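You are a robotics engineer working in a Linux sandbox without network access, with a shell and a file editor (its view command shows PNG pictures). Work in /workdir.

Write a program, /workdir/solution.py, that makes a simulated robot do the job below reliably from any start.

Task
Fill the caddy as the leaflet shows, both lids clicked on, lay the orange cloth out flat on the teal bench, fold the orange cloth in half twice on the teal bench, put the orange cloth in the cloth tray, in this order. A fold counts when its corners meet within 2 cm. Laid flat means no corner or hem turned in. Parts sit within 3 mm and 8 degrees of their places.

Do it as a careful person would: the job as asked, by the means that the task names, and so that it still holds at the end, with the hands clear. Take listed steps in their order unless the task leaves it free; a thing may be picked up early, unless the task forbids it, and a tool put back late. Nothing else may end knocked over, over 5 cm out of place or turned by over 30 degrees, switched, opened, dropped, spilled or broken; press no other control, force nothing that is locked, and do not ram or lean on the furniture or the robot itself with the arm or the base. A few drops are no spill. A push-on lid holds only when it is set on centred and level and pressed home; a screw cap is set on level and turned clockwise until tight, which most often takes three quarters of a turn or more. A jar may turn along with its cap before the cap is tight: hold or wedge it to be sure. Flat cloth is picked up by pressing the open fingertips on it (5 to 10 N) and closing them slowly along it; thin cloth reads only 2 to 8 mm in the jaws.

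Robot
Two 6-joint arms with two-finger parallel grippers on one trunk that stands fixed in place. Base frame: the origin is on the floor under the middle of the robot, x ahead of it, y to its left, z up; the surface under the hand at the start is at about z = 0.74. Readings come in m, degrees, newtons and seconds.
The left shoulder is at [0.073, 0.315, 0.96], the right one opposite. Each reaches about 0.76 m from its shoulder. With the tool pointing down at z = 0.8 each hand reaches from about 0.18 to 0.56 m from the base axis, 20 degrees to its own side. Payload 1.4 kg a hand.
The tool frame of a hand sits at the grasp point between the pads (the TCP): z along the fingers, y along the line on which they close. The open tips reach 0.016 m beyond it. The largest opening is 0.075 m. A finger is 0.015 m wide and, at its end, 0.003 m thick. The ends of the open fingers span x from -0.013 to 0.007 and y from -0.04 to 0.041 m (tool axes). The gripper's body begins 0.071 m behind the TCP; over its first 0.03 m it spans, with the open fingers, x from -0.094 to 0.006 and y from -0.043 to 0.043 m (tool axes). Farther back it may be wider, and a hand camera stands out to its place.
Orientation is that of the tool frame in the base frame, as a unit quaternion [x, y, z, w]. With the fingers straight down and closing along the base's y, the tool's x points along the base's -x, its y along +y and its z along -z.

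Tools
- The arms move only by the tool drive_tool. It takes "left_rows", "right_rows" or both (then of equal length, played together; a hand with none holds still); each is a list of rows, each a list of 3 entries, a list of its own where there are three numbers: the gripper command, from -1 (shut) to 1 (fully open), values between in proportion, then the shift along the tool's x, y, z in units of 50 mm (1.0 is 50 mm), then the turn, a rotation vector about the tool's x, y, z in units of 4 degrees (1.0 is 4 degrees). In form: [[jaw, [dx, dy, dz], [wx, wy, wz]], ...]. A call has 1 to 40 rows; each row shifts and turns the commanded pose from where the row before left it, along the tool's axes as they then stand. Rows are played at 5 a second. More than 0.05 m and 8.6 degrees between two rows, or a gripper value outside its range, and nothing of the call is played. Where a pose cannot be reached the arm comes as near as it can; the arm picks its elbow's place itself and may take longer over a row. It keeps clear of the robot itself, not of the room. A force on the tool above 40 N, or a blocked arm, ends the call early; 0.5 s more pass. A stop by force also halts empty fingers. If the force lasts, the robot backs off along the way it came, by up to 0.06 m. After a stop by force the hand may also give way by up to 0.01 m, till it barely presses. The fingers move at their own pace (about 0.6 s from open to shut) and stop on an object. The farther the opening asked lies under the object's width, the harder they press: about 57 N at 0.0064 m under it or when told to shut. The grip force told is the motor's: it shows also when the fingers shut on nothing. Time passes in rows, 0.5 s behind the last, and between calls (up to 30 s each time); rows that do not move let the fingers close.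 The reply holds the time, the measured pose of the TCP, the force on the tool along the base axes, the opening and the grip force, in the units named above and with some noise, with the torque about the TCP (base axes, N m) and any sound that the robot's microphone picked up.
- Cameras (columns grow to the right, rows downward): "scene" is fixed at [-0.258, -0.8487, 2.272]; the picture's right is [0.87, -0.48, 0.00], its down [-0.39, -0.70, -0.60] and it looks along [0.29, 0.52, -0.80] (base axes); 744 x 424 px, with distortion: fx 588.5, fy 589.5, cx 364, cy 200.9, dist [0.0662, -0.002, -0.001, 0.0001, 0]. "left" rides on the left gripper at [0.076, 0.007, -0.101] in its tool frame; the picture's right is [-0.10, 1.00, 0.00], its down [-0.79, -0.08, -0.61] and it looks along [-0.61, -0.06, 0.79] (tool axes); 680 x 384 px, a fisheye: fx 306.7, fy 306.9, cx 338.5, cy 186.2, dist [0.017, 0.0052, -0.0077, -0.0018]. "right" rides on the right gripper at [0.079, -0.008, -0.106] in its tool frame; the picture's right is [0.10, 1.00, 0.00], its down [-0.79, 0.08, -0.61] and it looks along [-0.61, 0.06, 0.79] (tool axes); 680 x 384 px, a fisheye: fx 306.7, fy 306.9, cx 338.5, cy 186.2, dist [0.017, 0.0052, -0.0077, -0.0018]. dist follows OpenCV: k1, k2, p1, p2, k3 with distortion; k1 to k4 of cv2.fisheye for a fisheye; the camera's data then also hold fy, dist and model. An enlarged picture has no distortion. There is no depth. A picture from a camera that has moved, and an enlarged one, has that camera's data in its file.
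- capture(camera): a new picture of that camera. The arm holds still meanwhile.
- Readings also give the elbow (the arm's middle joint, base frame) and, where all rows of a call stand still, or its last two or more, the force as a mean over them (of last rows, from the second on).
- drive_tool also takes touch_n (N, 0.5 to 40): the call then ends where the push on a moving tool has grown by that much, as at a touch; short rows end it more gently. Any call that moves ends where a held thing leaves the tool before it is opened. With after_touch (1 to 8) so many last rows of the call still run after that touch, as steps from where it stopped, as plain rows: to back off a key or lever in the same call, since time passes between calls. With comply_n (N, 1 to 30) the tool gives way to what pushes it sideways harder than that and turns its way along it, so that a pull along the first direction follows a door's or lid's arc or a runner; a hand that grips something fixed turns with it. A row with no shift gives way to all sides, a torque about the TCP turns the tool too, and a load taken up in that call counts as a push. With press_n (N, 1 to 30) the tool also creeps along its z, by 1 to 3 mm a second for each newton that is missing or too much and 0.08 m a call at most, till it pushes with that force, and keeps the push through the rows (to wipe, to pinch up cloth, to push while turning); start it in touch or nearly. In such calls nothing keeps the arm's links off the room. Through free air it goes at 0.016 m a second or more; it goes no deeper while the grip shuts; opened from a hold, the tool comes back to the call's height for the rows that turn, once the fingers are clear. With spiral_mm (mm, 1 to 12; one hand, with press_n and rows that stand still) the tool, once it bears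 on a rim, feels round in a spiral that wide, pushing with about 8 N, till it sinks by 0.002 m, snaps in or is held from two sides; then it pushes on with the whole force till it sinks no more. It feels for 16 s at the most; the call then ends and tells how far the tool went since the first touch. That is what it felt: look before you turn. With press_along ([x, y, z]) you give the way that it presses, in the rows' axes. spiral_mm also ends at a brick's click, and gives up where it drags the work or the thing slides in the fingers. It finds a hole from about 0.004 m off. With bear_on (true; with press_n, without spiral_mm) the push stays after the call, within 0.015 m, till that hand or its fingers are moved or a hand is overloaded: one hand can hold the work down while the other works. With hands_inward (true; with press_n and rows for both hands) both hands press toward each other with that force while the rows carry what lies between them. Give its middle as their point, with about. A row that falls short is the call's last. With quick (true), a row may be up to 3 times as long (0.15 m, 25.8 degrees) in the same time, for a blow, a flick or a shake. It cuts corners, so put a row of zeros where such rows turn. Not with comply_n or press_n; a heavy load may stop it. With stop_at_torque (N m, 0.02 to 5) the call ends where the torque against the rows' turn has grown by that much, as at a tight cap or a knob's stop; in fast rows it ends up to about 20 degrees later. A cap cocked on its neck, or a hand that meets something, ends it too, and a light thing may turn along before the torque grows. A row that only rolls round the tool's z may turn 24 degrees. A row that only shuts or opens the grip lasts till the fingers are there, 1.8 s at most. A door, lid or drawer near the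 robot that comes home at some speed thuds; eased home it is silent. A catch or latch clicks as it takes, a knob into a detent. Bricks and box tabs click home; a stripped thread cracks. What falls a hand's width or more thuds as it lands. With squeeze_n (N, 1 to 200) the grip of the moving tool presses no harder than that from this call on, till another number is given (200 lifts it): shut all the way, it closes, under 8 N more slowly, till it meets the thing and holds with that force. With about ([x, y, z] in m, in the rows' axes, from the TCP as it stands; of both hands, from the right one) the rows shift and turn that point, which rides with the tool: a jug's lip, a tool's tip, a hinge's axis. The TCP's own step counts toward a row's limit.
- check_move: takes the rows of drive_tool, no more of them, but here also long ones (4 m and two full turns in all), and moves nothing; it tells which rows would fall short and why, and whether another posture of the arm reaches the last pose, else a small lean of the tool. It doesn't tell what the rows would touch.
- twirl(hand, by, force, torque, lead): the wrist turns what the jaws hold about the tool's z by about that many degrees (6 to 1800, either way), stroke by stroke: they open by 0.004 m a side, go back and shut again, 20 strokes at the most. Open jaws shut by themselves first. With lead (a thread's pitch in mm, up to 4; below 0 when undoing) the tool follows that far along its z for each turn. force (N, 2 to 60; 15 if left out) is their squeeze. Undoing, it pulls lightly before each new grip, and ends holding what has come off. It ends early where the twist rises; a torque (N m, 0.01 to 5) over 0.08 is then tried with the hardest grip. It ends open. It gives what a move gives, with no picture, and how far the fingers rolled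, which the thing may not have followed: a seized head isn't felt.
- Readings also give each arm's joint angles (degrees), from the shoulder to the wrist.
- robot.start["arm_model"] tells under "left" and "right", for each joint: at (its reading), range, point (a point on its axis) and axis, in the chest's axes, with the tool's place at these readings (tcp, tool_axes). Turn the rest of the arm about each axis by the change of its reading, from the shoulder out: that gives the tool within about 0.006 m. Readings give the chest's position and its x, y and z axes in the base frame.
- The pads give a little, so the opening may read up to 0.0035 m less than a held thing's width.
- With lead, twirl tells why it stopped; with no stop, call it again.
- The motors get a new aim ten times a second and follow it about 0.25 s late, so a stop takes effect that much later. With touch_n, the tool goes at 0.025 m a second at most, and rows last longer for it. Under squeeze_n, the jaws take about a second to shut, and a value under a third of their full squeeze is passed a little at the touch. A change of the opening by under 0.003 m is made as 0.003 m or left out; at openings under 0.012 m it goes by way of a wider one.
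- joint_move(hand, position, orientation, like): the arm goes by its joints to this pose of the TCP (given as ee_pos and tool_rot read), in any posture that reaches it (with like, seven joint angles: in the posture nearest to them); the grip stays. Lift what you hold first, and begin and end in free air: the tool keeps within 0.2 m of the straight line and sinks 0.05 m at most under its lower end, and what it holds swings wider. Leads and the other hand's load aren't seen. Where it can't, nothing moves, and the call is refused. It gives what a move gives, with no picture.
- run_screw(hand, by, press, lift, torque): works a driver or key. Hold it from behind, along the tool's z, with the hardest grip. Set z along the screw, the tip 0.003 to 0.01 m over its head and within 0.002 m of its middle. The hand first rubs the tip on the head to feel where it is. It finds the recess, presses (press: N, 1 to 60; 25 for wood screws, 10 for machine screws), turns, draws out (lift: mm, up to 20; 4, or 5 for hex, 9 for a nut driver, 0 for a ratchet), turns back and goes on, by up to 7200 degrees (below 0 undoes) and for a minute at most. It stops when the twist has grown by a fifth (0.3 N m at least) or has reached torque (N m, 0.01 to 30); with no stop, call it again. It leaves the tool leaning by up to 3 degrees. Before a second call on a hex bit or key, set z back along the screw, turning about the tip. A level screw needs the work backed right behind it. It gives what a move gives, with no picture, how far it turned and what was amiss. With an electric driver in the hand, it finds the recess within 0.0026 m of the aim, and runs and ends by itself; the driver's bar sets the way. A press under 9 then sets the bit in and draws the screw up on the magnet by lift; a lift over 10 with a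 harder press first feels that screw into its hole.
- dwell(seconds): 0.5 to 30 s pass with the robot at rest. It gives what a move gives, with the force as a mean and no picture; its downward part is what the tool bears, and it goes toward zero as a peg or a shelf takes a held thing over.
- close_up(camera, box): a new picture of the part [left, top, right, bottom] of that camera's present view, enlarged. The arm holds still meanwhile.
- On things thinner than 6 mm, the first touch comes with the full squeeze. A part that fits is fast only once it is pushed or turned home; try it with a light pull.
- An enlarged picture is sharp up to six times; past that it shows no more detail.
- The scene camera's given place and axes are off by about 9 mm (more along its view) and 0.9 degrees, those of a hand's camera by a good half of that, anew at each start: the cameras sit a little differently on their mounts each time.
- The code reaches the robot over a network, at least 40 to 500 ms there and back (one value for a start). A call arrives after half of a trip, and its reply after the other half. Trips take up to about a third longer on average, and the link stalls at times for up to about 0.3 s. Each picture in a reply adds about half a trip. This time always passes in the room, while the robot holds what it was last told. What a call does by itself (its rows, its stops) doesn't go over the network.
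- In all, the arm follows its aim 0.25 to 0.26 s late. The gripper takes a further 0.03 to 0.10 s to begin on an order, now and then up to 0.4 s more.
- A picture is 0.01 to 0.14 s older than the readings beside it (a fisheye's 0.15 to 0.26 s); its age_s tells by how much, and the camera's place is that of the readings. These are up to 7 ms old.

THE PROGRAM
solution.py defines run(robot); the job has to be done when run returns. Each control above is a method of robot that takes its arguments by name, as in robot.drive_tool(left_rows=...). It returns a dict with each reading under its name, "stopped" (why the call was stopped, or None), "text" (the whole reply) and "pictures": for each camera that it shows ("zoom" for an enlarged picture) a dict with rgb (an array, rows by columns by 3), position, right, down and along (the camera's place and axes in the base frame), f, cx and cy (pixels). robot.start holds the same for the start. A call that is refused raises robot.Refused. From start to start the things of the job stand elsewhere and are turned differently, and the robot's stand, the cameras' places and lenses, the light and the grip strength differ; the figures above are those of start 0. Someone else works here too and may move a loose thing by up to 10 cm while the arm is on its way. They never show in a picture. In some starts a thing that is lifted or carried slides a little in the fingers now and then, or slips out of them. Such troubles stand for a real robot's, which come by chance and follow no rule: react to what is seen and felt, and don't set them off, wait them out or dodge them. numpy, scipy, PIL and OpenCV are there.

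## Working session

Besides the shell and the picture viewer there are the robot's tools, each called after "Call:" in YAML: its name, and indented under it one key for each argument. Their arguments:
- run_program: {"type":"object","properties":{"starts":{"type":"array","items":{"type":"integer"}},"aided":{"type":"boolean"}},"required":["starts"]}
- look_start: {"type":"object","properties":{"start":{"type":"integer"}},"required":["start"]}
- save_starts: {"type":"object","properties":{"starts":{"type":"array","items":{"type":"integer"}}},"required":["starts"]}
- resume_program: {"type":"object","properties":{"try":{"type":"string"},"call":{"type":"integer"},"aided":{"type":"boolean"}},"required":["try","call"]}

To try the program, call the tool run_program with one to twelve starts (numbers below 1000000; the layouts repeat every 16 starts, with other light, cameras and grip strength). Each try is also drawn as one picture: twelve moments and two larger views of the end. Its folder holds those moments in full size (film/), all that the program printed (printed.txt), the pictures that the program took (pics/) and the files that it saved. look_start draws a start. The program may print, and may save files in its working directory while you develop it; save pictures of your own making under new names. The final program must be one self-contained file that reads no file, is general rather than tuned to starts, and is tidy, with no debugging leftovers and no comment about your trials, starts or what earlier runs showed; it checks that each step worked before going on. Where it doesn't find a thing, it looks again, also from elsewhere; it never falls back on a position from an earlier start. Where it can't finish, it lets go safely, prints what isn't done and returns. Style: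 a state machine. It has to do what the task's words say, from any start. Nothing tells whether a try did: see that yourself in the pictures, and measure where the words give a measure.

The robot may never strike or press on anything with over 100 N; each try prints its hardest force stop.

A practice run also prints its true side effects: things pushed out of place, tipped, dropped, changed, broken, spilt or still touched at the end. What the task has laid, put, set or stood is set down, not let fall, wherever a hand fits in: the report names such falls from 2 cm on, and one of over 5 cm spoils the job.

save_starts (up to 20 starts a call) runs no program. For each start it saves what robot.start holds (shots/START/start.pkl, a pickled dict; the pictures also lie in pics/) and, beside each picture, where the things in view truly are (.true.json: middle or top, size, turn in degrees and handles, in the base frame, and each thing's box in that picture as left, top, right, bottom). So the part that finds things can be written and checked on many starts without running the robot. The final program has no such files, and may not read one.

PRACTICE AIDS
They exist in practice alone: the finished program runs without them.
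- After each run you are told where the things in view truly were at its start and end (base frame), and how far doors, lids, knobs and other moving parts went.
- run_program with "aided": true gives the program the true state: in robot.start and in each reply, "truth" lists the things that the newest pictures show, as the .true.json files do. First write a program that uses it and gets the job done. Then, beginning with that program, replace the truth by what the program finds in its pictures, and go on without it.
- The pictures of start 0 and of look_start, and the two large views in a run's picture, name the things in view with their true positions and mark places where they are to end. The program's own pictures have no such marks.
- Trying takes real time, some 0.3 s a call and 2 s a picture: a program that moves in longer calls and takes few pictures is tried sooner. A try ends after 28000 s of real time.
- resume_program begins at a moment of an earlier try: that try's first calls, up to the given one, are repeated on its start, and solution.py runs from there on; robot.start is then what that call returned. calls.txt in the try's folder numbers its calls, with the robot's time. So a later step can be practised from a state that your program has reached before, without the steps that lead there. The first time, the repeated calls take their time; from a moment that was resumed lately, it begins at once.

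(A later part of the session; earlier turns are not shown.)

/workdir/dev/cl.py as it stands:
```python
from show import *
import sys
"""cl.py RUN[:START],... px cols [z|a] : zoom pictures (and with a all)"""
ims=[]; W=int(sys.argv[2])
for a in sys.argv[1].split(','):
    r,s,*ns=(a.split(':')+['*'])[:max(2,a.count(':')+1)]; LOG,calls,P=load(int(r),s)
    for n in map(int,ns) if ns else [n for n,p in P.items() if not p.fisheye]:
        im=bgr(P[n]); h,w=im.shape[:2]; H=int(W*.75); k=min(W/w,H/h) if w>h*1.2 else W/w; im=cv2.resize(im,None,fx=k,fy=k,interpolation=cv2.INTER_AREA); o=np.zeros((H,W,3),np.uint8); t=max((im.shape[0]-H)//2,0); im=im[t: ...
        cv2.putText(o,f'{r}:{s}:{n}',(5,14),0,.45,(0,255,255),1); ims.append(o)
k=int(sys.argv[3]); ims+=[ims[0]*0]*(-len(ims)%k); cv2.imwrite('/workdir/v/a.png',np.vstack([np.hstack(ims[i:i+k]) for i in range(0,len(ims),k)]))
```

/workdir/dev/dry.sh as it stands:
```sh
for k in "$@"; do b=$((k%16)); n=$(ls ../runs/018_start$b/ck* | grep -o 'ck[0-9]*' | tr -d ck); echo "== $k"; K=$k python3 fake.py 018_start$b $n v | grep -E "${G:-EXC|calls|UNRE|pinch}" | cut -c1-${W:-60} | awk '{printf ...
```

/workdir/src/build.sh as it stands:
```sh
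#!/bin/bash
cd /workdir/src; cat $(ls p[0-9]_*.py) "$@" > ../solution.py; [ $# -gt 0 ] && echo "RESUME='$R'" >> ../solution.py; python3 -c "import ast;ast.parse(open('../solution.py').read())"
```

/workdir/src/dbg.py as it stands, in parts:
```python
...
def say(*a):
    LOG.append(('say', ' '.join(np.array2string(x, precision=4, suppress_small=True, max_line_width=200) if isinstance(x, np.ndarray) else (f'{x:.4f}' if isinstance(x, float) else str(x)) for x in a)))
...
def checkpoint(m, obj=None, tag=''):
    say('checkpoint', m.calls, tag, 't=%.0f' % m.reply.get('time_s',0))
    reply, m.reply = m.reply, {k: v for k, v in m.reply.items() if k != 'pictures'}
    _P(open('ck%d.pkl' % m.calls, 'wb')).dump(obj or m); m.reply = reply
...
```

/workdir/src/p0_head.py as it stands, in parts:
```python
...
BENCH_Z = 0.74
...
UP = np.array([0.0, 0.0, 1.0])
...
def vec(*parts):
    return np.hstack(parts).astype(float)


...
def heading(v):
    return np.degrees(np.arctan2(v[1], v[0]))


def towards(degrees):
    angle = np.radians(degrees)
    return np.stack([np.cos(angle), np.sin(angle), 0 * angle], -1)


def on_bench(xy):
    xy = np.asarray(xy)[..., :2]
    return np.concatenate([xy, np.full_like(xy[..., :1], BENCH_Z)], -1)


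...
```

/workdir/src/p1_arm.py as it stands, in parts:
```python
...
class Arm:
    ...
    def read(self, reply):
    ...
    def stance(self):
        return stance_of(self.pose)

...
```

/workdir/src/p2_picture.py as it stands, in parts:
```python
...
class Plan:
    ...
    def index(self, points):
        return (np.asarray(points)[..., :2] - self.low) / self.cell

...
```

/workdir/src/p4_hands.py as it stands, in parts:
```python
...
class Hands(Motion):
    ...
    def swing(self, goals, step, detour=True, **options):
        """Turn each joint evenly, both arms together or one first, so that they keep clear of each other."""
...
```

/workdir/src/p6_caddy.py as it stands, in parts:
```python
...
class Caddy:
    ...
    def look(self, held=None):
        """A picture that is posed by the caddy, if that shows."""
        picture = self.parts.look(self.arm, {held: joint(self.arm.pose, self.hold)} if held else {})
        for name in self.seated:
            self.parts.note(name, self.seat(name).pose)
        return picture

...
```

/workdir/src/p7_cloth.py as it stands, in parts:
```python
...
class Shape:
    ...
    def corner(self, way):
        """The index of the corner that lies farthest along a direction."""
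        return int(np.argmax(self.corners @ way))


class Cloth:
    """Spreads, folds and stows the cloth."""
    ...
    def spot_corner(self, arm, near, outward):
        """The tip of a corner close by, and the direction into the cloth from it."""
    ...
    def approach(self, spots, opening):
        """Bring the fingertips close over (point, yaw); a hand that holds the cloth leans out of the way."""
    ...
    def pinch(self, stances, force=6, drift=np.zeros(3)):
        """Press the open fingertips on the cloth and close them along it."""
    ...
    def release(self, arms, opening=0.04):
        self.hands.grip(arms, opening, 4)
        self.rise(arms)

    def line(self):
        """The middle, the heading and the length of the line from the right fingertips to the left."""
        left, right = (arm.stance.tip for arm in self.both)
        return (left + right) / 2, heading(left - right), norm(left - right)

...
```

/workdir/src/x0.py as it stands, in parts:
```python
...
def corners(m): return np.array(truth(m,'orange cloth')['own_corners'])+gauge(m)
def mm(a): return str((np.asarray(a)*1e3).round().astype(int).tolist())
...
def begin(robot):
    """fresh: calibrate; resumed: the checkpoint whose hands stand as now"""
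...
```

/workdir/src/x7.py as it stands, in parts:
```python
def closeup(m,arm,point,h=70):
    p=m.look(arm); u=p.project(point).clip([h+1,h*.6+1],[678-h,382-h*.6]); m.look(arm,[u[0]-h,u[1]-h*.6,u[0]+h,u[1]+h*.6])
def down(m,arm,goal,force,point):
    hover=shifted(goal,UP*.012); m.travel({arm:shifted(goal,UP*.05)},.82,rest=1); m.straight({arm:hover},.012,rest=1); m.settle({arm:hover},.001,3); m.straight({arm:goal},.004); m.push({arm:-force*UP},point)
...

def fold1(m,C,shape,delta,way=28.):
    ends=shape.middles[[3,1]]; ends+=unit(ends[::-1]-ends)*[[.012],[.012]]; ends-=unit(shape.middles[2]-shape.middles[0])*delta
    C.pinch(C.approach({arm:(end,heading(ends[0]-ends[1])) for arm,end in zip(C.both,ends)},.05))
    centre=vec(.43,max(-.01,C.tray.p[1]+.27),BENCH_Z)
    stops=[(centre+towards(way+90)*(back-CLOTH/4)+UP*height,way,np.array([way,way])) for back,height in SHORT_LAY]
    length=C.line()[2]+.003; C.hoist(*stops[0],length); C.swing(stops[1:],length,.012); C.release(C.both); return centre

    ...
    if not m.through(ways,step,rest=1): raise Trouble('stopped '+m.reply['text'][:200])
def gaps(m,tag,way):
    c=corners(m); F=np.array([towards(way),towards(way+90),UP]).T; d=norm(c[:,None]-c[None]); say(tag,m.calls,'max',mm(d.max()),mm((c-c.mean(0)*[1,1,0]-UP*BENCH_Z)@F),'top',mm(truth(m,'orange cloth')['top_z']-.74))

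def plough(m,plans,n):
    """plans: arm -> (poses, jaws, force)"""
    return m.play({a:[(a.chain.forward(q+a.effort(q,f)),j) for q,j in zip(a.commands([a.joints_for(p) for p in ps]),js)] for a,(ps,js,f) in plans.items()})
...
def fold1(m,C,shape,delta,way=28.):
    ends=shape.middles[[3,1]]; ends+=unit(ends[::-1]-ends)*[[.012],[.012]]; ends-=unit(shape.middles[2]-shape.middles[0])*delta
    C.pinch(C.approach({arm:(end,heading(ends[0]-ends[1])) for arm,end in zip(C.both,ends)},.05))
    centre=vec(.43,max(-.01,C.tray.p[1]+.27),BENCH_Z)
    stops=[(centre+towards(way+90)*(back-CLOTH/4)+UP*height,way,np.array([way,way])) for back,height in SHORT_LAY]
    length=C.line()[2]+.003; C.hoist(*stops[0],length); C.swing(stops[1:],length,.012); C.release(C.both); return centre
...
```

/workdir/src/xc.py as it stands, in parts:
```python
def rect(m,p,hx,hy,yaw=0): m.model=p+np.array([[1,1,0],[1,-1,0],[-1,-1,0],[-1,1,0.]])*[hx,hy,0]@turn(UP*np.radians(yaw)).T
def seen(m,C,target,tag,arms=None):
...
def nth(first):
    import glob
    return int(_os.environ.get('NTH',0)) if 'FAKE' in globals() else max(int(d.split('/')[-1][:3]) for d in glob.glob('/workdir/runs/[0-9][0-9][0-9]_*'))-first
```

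Call:
resume_program:
  try: "081_start0"
  call: 144
  aided: true

```text
start 0: the program ran to its end; ended at 372 s after 37 calls; force stops 0; side effects: none; picture: runs/083_start0/film.png
truly, at the start (base frame, m): blue pump dispenser middle [0.301, 0.291, 0.777], turned 115.0 degrees; white swab tube middle [0.367, 0.352, 0.779], turned 116.0 degrees; yellow cleaner dropper middle [0.385, 0.423, 0.785], turned -160.0 degrees; red dust blower middle [0.371, 0.285, 0.79], turned 88.0 degrees; steel dispenser lid middle [0.235, 0.328, 0.747], turned -95.0 degrees; green tube lid middle [0.36, 0.19, 0.747], turned -172.0 degrees; orange cloth middle [0.378, -0.047, 0.756], its own corners [[0.403, -0.012, 0.741], [0.451, -0.062, 0.741], [0.28, -0.117, 0.741], [0.263, 0.033, 0.743]], 31% lying open; teal bench top [0.49, 0.1, 0.74], turned -90.0 degrees; cloth tray top [0.385, -0.3, 0.744], turned -90.0 degrees; cleaning caddy middle [0.485, 0.36, 0.753], turned -90.0 degrees; cloth tray middle [0.385, -0.3, 0.752], turned -90.0 degrees
truly, at the end (base frame, m): blue pump dispenser middle [0.301, 0.291, 0.777], turned 115.0 degrees; white swab tube middle [0.367, 0.352, 0.779], turned 116.0 degrees; yellow cleaner dropper middle [0.385, 0.423, 0.785], turned -160.0 degrees; red dust blower middle [0.371, 0.285, 0.79], turned 88.0 degrees; steel dispenser lid middle [0.235, 0.328, 0.747], turned -95.0 degrees; green tube lid middle [0.366, 0.204, 0.747], turned -160.0 degrees; orange cloth middle [0.408, -0.057, 0.749], its own corners [[0.505, 0.003, 0.741], [0.493, -0.037, 0.742], [0.414, 0.052, 0.741], [0.459, 0.038, 0.741]], 29% lying open; teal bench top [0.49, 0.1, 0.74], turned -90.0 degrees; cloth tray top [0.385, -0.3, 0.744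], turned -90.0 degrees; cloth tray middle [0.385, -0.3, 0.752], turned -90.0 degrees; cleaning caddy middle [0.485, 0.36, 0.753], turned -90.0 degrees
```

```bash
cd /workdir; cat runs/08[23]_*/say.txt | cut -c1-200; cd dev; python3 cl.py 82,83 400 3
```

```text
edge [423, 42, 740] [486, -96, 740] true [[160, -13, 1], [-153, -11, 9], [-150, 6, 10], [160, -2, 1]]
gap 1
 down [1, 5, -1] roll 5.4
 outer [-2, -7, 0] plan -11 roll 4.5 w 20
 outer [1, -30, 1] plan -31 roll 5.0 w 2
pinched 161 w [17, 19] L [1, -31, 1] R [5, 7, 0]
  pair gap 7
  pair gap 8
hung 167 max 185 [[47, -72, 1], [-52, -60, 2], [-34, 67, 80], [39, 66, 102]] top 207
  pair gap 7
laid 170 max 185 [[46, -89, 5], [21, -63, 1], [-39, 71, 1], [-28, 80, 1]] top 46
fold2 179 open 0.31 top 45 A0.30 U0.708 len [137, 229, 284, 107] span [121, 94, 135, 120] gaps [181, 185]
free 179 max 185 [[46, -89, 4], [20, -63, 1], [-39, 71, 1], [-27, 81, 1]] top 45
checkpoint 179 packet t=0
edge [423, 42, 740] [486, -96, 740] true [[160, -13, 1], [-153, -11, 9], [-150, 6, 10], [160, -2, 1]]
gap -2
 down [-1, 8, -1] roll 3.0
 outer [-2, -15, 0] plan -11 roll 4.0 w 20
 outer [0, -33, 1] plan -33 roll 4.0 w 2
pinched 163 w [17, 19] L [0, -32, 2] R [2, 6, 0]
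  pair gap 5
  pair gap 4
hung 169 max 146 [[53, -43, 1], [-28, -52, 11], [-37, 43, 79], [13, 51, 94]] top 215
  pair gap 1
laid 172 max 119 [[33, -20, 1], [12, -56, 2], [-43, 50, 1], [-3, 25, 1]] top 35
fold2 181 open 0.29 top 39 A0.30 U0.714 len [183, 144, 152, 244] span [112, 95, 112, 108] gaps [103, 119]
free 181 max 119 [[33, -20, 1], [12, -56, 2], [-43, 50, 1], [-3, 25, 1]] top 39
checkpoint 181 packet t=0
```

View /workdir/v/a.png

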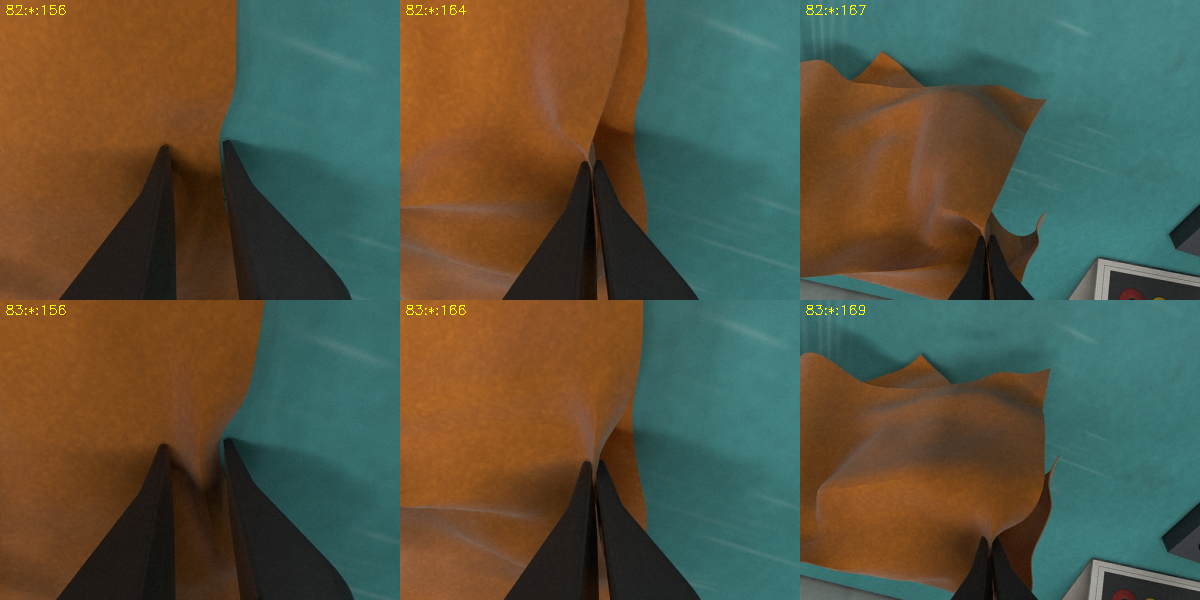

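```bash
cd /workdir/src; python3 - <<'E'
s=open('x7.py').read()
keep=s[:s.index('def down')]+s[s.index('def gaps'):s.index('def plough')]+s[s.index('def fold1'):s.index('LAY2')]
keep+='''
def zfold(m,C,s,depth,op,w2):
    L,R=C.both; way=m.way; near=np.array([s.corners[s.corner(towards(way+a))] for a in (135,225)]); way=heading(near[0]-near[1])-90; ins=towards(way+np.array([-45,45]))
    L.strictness=R.strictness=4
    st=C.approach({a:(p+i*depth,heading(i)) for a,p,i in zip(C.both,near,ins)},op)
    tips=[C.spot_corner(a,p,-i) for a,p,i in zip(C.both,near,ins)]
    C.pinch({a:st[a]._replace(tip=t+i*depth+UP*.001) for a,(t,i) in zip(C.both,tips)})
    middle,hd,ln=C.line(); yaws=np.array([a.stance.yaw for a in C.both])-(hd-90)+w2; fw=towards(w2); L.strictness=R.strictness=2
    base=vec(.335,middle[1]+.05,BENCH_Z); at=lambda s_,h:(base+fw*s_+UP*h,w2+90,yaws)
    C.swing([(middle+UP*.04+towards(way)*.01,hd,yaws+hd-90-w2)],ln); closeup(m,L,L.stance.tip,130); closeup(m,R,R.stance.tip,130)
    C.swing([(middle+UP*.22+towards(way)*.09,hd,yaws+hd-90-w2),at(.03,.31),at(-.03,.30)],ln,.015); m.look(L); rel(m,'hung',base,w2)
    C.swing([at(0,.265),at(.12,.19),at(.205,.135),at(.14,.125),at(.085,.09),at(.06,.045)],ln,.012); rel(m,'over',base,w2)
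    say(' tips',mm((np.array([a.stance.tip for a in C.both])-base)@np.array([fw,towards(w2+90),UP]).T),*['%.0f/%.0f'%a.stance[1:] for a in C.both])
    for a in C.both: closeup(m,a,a.stance.tip-UP*.025-fw*.03,170)
    c=corners(m); low=c[np.argsort(c[:,2])[:2]].mean(0); goal=on_bench(low)+fw*(depth*.7+.008)-towards(w2+90)*(depth*.7+.004+ln/2)
    if 'FAKE' in globals(): goal=base
    C.swing([(goal+UP*.012,w2+90,yaws)],ln,.008); rel(m,'down',base,w2); C.release(C.both,.05); L.strictness=R.strictness=1; m.way=w2
    return goal+fw*.055
def rel(m,tag,base,way): say(tag,m.calls,mm((corners(m)-base)@np.array([towards(way),towards(way+90),UP]).T))
def work(robot):
    m=begin(robot); C=Cloth(m); k=nth(84)
    if 'FAKE' in globals(): m.maps={}; m.way=28.; rect(m,vec(.43,-.01,.74),.152,.076,28); m.strip=seen(m,C,C.site,'x'); m.truth={'orange cloth':{'own_corners':m.model,'top_z':0},'cleaning caddy':{'centre':[0,0]},'cloth tray':{'centre':[0,0]}}
    if not hasattr(m,'strip'): c=fold1(m,C,m.flat,.004); m.way=28.; m.strip=seen(m,C,c,'fold1'); checkpoint(m,tag='strip')
    c=zfold(m,C,m.strip,.024,.07,0.)
    rect(m,c,.076,.076,m.way); m.packet=seen(m,C,c,'fold2'); gaps(m,'free',m.way); checkpoint(m,tag='packet')
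'''
open('x7.py','w').write(keep)
E
R=081_start0/ck144 ./build.sh dbg.py x0.py xc.py x7.py; cd ../dev; for n in 0; do NTH=$n G="EXC|UNR|calls|pinch|tips|drop" W=150 bash dry.sh 0; done
```

```text
== 0
calls 37 t 62 |   pinch 44 l 6/-29 w2.0 [9, -2, -20] r 84/41 w2.0 [-6, -11, -12] |  tips [[60, 60, 45], [60, -60, 45]] -1/-8 59/36 |   drop 58 l -1/-8 w2.0 [335, 31, 752] r 59/36 w2.0 [335, -90, 752] | 
```

```bash
cd /workdir; ls src dev; wc -l src/*.py; cat src/x7.py
```

```text
dev:
D.pkl
M.pkl
S.pkl
S2.pkl
a1.py
a10.py
a2.py
a3.py
a4.py
a5.py
a6.py
a7.py
a8.py
a9.py
arm0.py
c1.py
cam.py
cap.py
cap2.py
cap3.py
cap4.py
cap5.py
cap6.py
cap7.py
cap8.py
cap9.py
cf.py
cg.py
ch.py
cl.py
clothA.pkl
cuts.py
cv.sh
det.py
dry.sh
dryc.sh
e1.py
e2.py
e3.py
e4.py
fake.py
ff.py
fit0.py
fitv.py
fv.py
gap.pkl
gap.py
gap2.py
gap3.py
ins.sh
k1.py
kin.py
lag.py
lf.py
lib.py
lv.py
lying.py
pk.py
poses.pkl
prof.py
prof2.py
reach.py
reachtest.py
rel.py
rep.py
s1.py
s10.py
s2.py
s3.py
s4.py
s5.py
s6.py
s7.py
s8.py
s9.py
seen.py
sheet.py
show.py
top.py

src:
build.sh
dbg.py
old7.txt
p0_head.py
p1_arm.py
p2_picture.py
p3_survey.py
p4_hands.py
p5_parts.py
p6_caddy.py
p7_cloth.py
t1.py
t2.py
t3.py
x0.py
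x1.py
x2.py
x3.py
x4.py
x5.py
x6.py
x7.py
x8.py
x9.py
xc.py
y1.py
    51 src/dbg.py
   152 src/p0_head.py
   381 src/p1_arm.py
   194 src/p2_picture.py
   213 src/p3_survey.py
   227 src/p4_hands.py
   175 src/p5_parts.py
   257 src/p6_caddy.py
   275 src/p7_cloth.py
    17 src/t1.py
    17 src/t2.py
    20 src/t3.py
    33 src/x0.py
     8 src/x1.py
    11 src/x2.py
   131 src/x3.py
    31 src/x4.py
     6 src/x5.py
    22 src/x6.py
    81 src/x7.py
    42 src/x8.py
    34 src/x9.py
    30 src/xc.py
    67 src/y1.py
  2475 total

def closeup(m,arm,point,h=70):
    p=m.look(arm); u=p.project(point).clip([h+1,h*.6+1],[678-h,382-h*.6]); m.look(arm,[u[0]-h,u[1]-h*.6,u[0]+h,u[1]+h*.6])
def gaps(m,tag,way):
    c=corners(m); F=np.array([towards(way),towards(way+90),UP]).T; d=norm(c[:,None]-c[None]); say(tag,m.calls,'max',mm(d.max()),mm((c-c.mean(0)*[1,1,0]-UP*BENCH_Z)@F),'top',mm(truth(m,'orange cloth')['top_z']-.74))

def fold1(m,C,shape,delta,way=28.):
    ends=shape.middles[[3,1]]; ends+=unit(ends[::-1]-ends)*[[.012],[.012]]; ends-=unit(shape.middles[2]-shape.middles[0])*delta
    C.pinch(C.approach({arm:(end,heading(ends[0]-ends[1])) for arm,end in zip(C.both,ends)},.05))
    centre=vec(.43,max(-.01,C.tray.p[1]+.27),BENCH_Z)
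    stops=[(centre+towards(way+90)*(back-CLOTH/4)+UP*height,way,np.array([way,way])) for back,height in SHORT_LAY]
    length=C.line()[2]+.003; C.hoist(*stops[0],length); C.swing(stops[1:],length,.012); C.release(C.both); return centre

def pair(m,C,stops,step,stretch=0.):
    middle,way,length=C.line(); frame=Pose(middle,turn(UP*np.radians(way))); grips={a:relative(frame,a.pose) for a in C.both}
    knots=np.array([vec(middle,way,0,0)]+[vec(*s,stretch) for s in stops]); knots[:,3]=np.unwrap(knots[:,3],period=360)
    pts=np.vstack([np.linspace(a,b,int(norm((b-a)[:3])/.03)+2)[1:] for a,b in zip(knots,knots[1:])])
    ways={a:[a.joints_for(joint(Pose(k[:3],turn(UP*np.radians(k[3]))@turn([np.radians(k[4]),0,0])),shifted(g,vec(sd*k[5],0,0)))) for k in pts] for (a,g),sd in zip(grips.items(),(.5,-.5))}
    say('  pair gap',mm(min(apart(*[a.balls(a.true_pose(w[i],a.errors)) for a,w in ways.items()]) for i in range(len(pts)))))
    if not m.through(ways,step,rest=1): raise Trouble('stopped '+m.reply['text'][:200])
def gaps(m,tag,way):
    c=corners(m); F=np.array([towards(way),towards(way+90),UP]).T; d=norm(c[:,None]-c[None]); say(tag,m.calls,'max',mm(d.max()),mm((c-c.mean(0)*[1,1,0]-UP*BENCH_Z)@F),'top',mm(truth(m,'orange cloth')['top_z']-.74))

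def plough(m,plans,n):
    """plans: arm -> (poses, jaws, force)"""
    return m.play({a:[(a.chain.forward(q+a.effort(q,f)),j) for q,j in zip(a.commands([a.joints_for(p) for p in ps]),js)] for a,(ps,js,f) in plans.items()})
def fold2(m,C,s,op,roll,outside,more,force,inside,lay):
    L,R=C.both; side=int(np.argmax(s.middles@towards(m.way+90))); a,b=s.corners[side],s.corners[(side+1)%4]; out=cross(unit(b-a),UP); way=heading(out)-90; along=towards(way); F=np.array([along,out,UP]).T
    mid=(s.middles[(side+1)%4]+s.middles[(side+3)%4])/2; near=s.outline[np.abs((s.outline-mid)@along)<.02]; depth=(near-mid)@out
    edge,crease=mid+out*depth[depth>0].mean(),mid+out*depth[depth<0].mean(); say('edge',mm(edge),mm(crease),'true',mm((corners(m)-edge)@F))
    rot=turn(cross(UP,out)*np.radians(roll))@pointing(way); at=lambda o,j:Pose(edge+out*o-rot@vec(0,j/2,TIP),rot)
    goals={R:tipped(crease+out*inside+UP*.001,way+90,40),L:at(outside,op)}
    say('gap',mm(apart(L.balls(at(outside-op-more,0)),R.balls(goals[R]))))
    up=lambda h:{a:shifted(g,UP*h) for a,g in goals.items()}
    m.travel(up(.05),.86,jaws=.05,rest=1); m.grip([L],op); m.straight(up(.014),.012,rest=1); m.settle(up(.014),.0012,3); m.straight(goals,.004); m.push({L:-force*UP})
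    say(' down',mm((to_world(L.pose,vec(0,op/2,TIP))-edge)@F),'roll %.1f'%np.degrees(np.arcsin(-L.pose.R[2,1])))
    ts=np.linspace(0,1,14)[1:]; tr=(op+more)*ts; js=np.minimum(op,op+more-tr)
    for i,j in ((0,6),(6,13)):
        plough(m,{L:([at(outside-t,j_) for t,j_ in zip(tr[i:j],js[i:j])],js[i:j],-force*UP-out*force*.5)},0); say(' outer',mm((to_world(L.pose,vec(0,L.width/2,TIP))-edge)@F),'plan',mm(outside-tr[j-1]),'roll %.1f'%np.degrees(np.arcsin(-L.pose.R[2,1])),'w',mm(L.width))
        if i==0: closeup(m,L,L.stance.tip,130)
    m.grip([L],0.,2); m.push({R:-6*UP})
    for _ in range(3):
        if m.grip([R],0.,int(R.jaw/.005)+2) and m.grip([R],0.,2): break
        m.push({R:-6*UP})
    say('pinched',m.calls,'w',mm([L.width*10,R.width*10]),'L',mm((L.stance.tip-edge)@F),'R',mm((R.stance.tip-crease)@F))
    middle,hd,ln=C.line(); centre=vec(.41,middle[1],BENCH_Z); hd2=90+m.way*.5; fw=towards(hd2-90)
    pair(m,C,[(middle+UP*.04,hd,0)],.008,.125-ln); closeup(m,L,L.stance.tip-UP*.01,130)
    pair(m,C,[(middle+UP*.19,hd,-12)],.012); closeup(m,L,L.stance.tip-UP*.05,150); gaps(m,'hung',way)
    pair(m,C,[(centre+fw*(back-CLOTH/4)+UP*h,hd2,t) for back,h,t in lay],.012); m.look(L); gaps(m,'laid',hd2-90)
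    m.grip(C.both,.03,4); m.straight({a:shifted(a.pose,UP*.07) for a in C.both},.01); m.way=hd2-90; return centre
def fold1(m,C,shape,delta,way=28.):
    ends=shape.middles[[3,1]]; ends+=unit(ends[::-1]-ends)*[[.012],[.012]]; ends-=unit(shape.middles[2]-shape.middles[0])*delta
    C.pinch(C.approach({arm:(end,heading(ends[0]-ends[1])) for arm,end in zip(C.both,ends)},.05))
    centre=vec(.43,max(-.01,C.tray.p[1]+.27),BENCH_Z)
    stops=[(centre+towards(way+90)*(back-CLOTH/4)+UP*height,way,np.array([way,way])) for back,height in SHORT_LAY]
    length=C.line()[2]+.003; C.hoist(*stops[0],length); C.swing(stops[1:],length,.012); C.release(C.both); return centre

def zfold(m,C,s,depth,op,w2):
    L,R=C.both; way=m.way; near=np.array([s.corners[s.corner(towards(way+a))] for a in (135,225)]); way=heading(near[0]-near[1])-90; ins=towards(way+np.array([-45,45]))
    L.strictness=R.strictness=4
    st=C.approach({a:(p+i*depth,heading(i)) for a,p,i in zip(C.both,near,ins)},op)
    tips=[C.spot_corner(a,p,-i) for a,p,i in zip(C.both,near,ins)]
    C.pinch({a:st[a]._replace(tip=t+i*depth+UP*.001) for a,(t,i) in zip(C.both,tips)})
    middle,hd,ln=C.line(); yaws=np.array([a.stance.yaw for a in C.both])-(hd-90)+w2; fw=towards(w2); L.strictness=R.strictness=2
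    base=vec(.335,middle[1]+.05,BENCH_Z); at=lambda s_,h:(base+fw*s_+UP*h,w2+90,yaws)
    C.swing([(middle+UP*.04+towards(way)*.01,hd,yaws+hd-90-w2)],ln); closeup(m,L,L.stance.tip,130); closeup(m,R,R.stance.tip,130)
    C.swing([(middle+UP*.22+towards(way)*.09,hd,yaws+hd-90-w2),at(.03,.31),at(-.03,.30)],ln,.015); m.look(L); rel(m,'hung',base,w2)
    C.swing([at(0,.265),at(.12,.19),at(.205,.135),at(.14,.125),at(.085,.09),at(.06,.045)],ln,.012); rel(m,'over',base,w2)
    say(' tips',mm((np.array([a.stance.tip for a in C.both])-base)@np.array([fw,towards(w2+90),UP]).T),*['%.0f/%.0f'%a.stance[1:] for a in C.both])
    for a in C.both: closeup(m,a,a.stance.tip-UP*.025-fw*.03,170)
    c=corners(m); low=c[np.argsort(c[:,2])[:2]].mean(0); goal=on_bench(low)+fw*(depth*.7+.008)-towards(w2+90)*(depth*.7+.004+ln/2)
    if 'FAKE' in globals(): goal=base
    C.swing([(goal+UP*.012,w2+90,yaws)],ln,.008); rel(m,'down',base,w2); C.release(C.both,.05); L.strictness=R.strictness=1; m.way=w2
    return goal+fw*.055
def rel(m,tag,base,way): say(tag,m.calls,mm((corners(m)-base)@np.array([towards(way),towards(way+90),UP]).T))
def work(robot):
    m=begin(robot); C=Cloth(m); k=nth(84)
    if 'FAKE' in globals(): m.maps={}; m.way=28.; rect(m,vec(.43,-.01,.74),.152,.076,28); m.strip=seen(m,C,C.site,'x'); m.truth={'orange cloth':{'own_corners':m.model,'top_z':0},'cleaning caddy':{'centre':[0,0]},'cloth tray':{'centre':[0,0]}}
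    if not hasattr(m,'strip'): c=fold1(m,C,m.flat,.004); m.way=28.; m.strip=seen(m,C,c,'fold1'); checkpoint(m,tag='strip')
    c=zfold(m,C,m.strip,.024,.07,0.)
    rect(m,c,.076,.076,m.way); m.packet=seen(m,C,c,'fold2'); gaps(m,'free',m.way); checkpoint(m,tag='packet')
```

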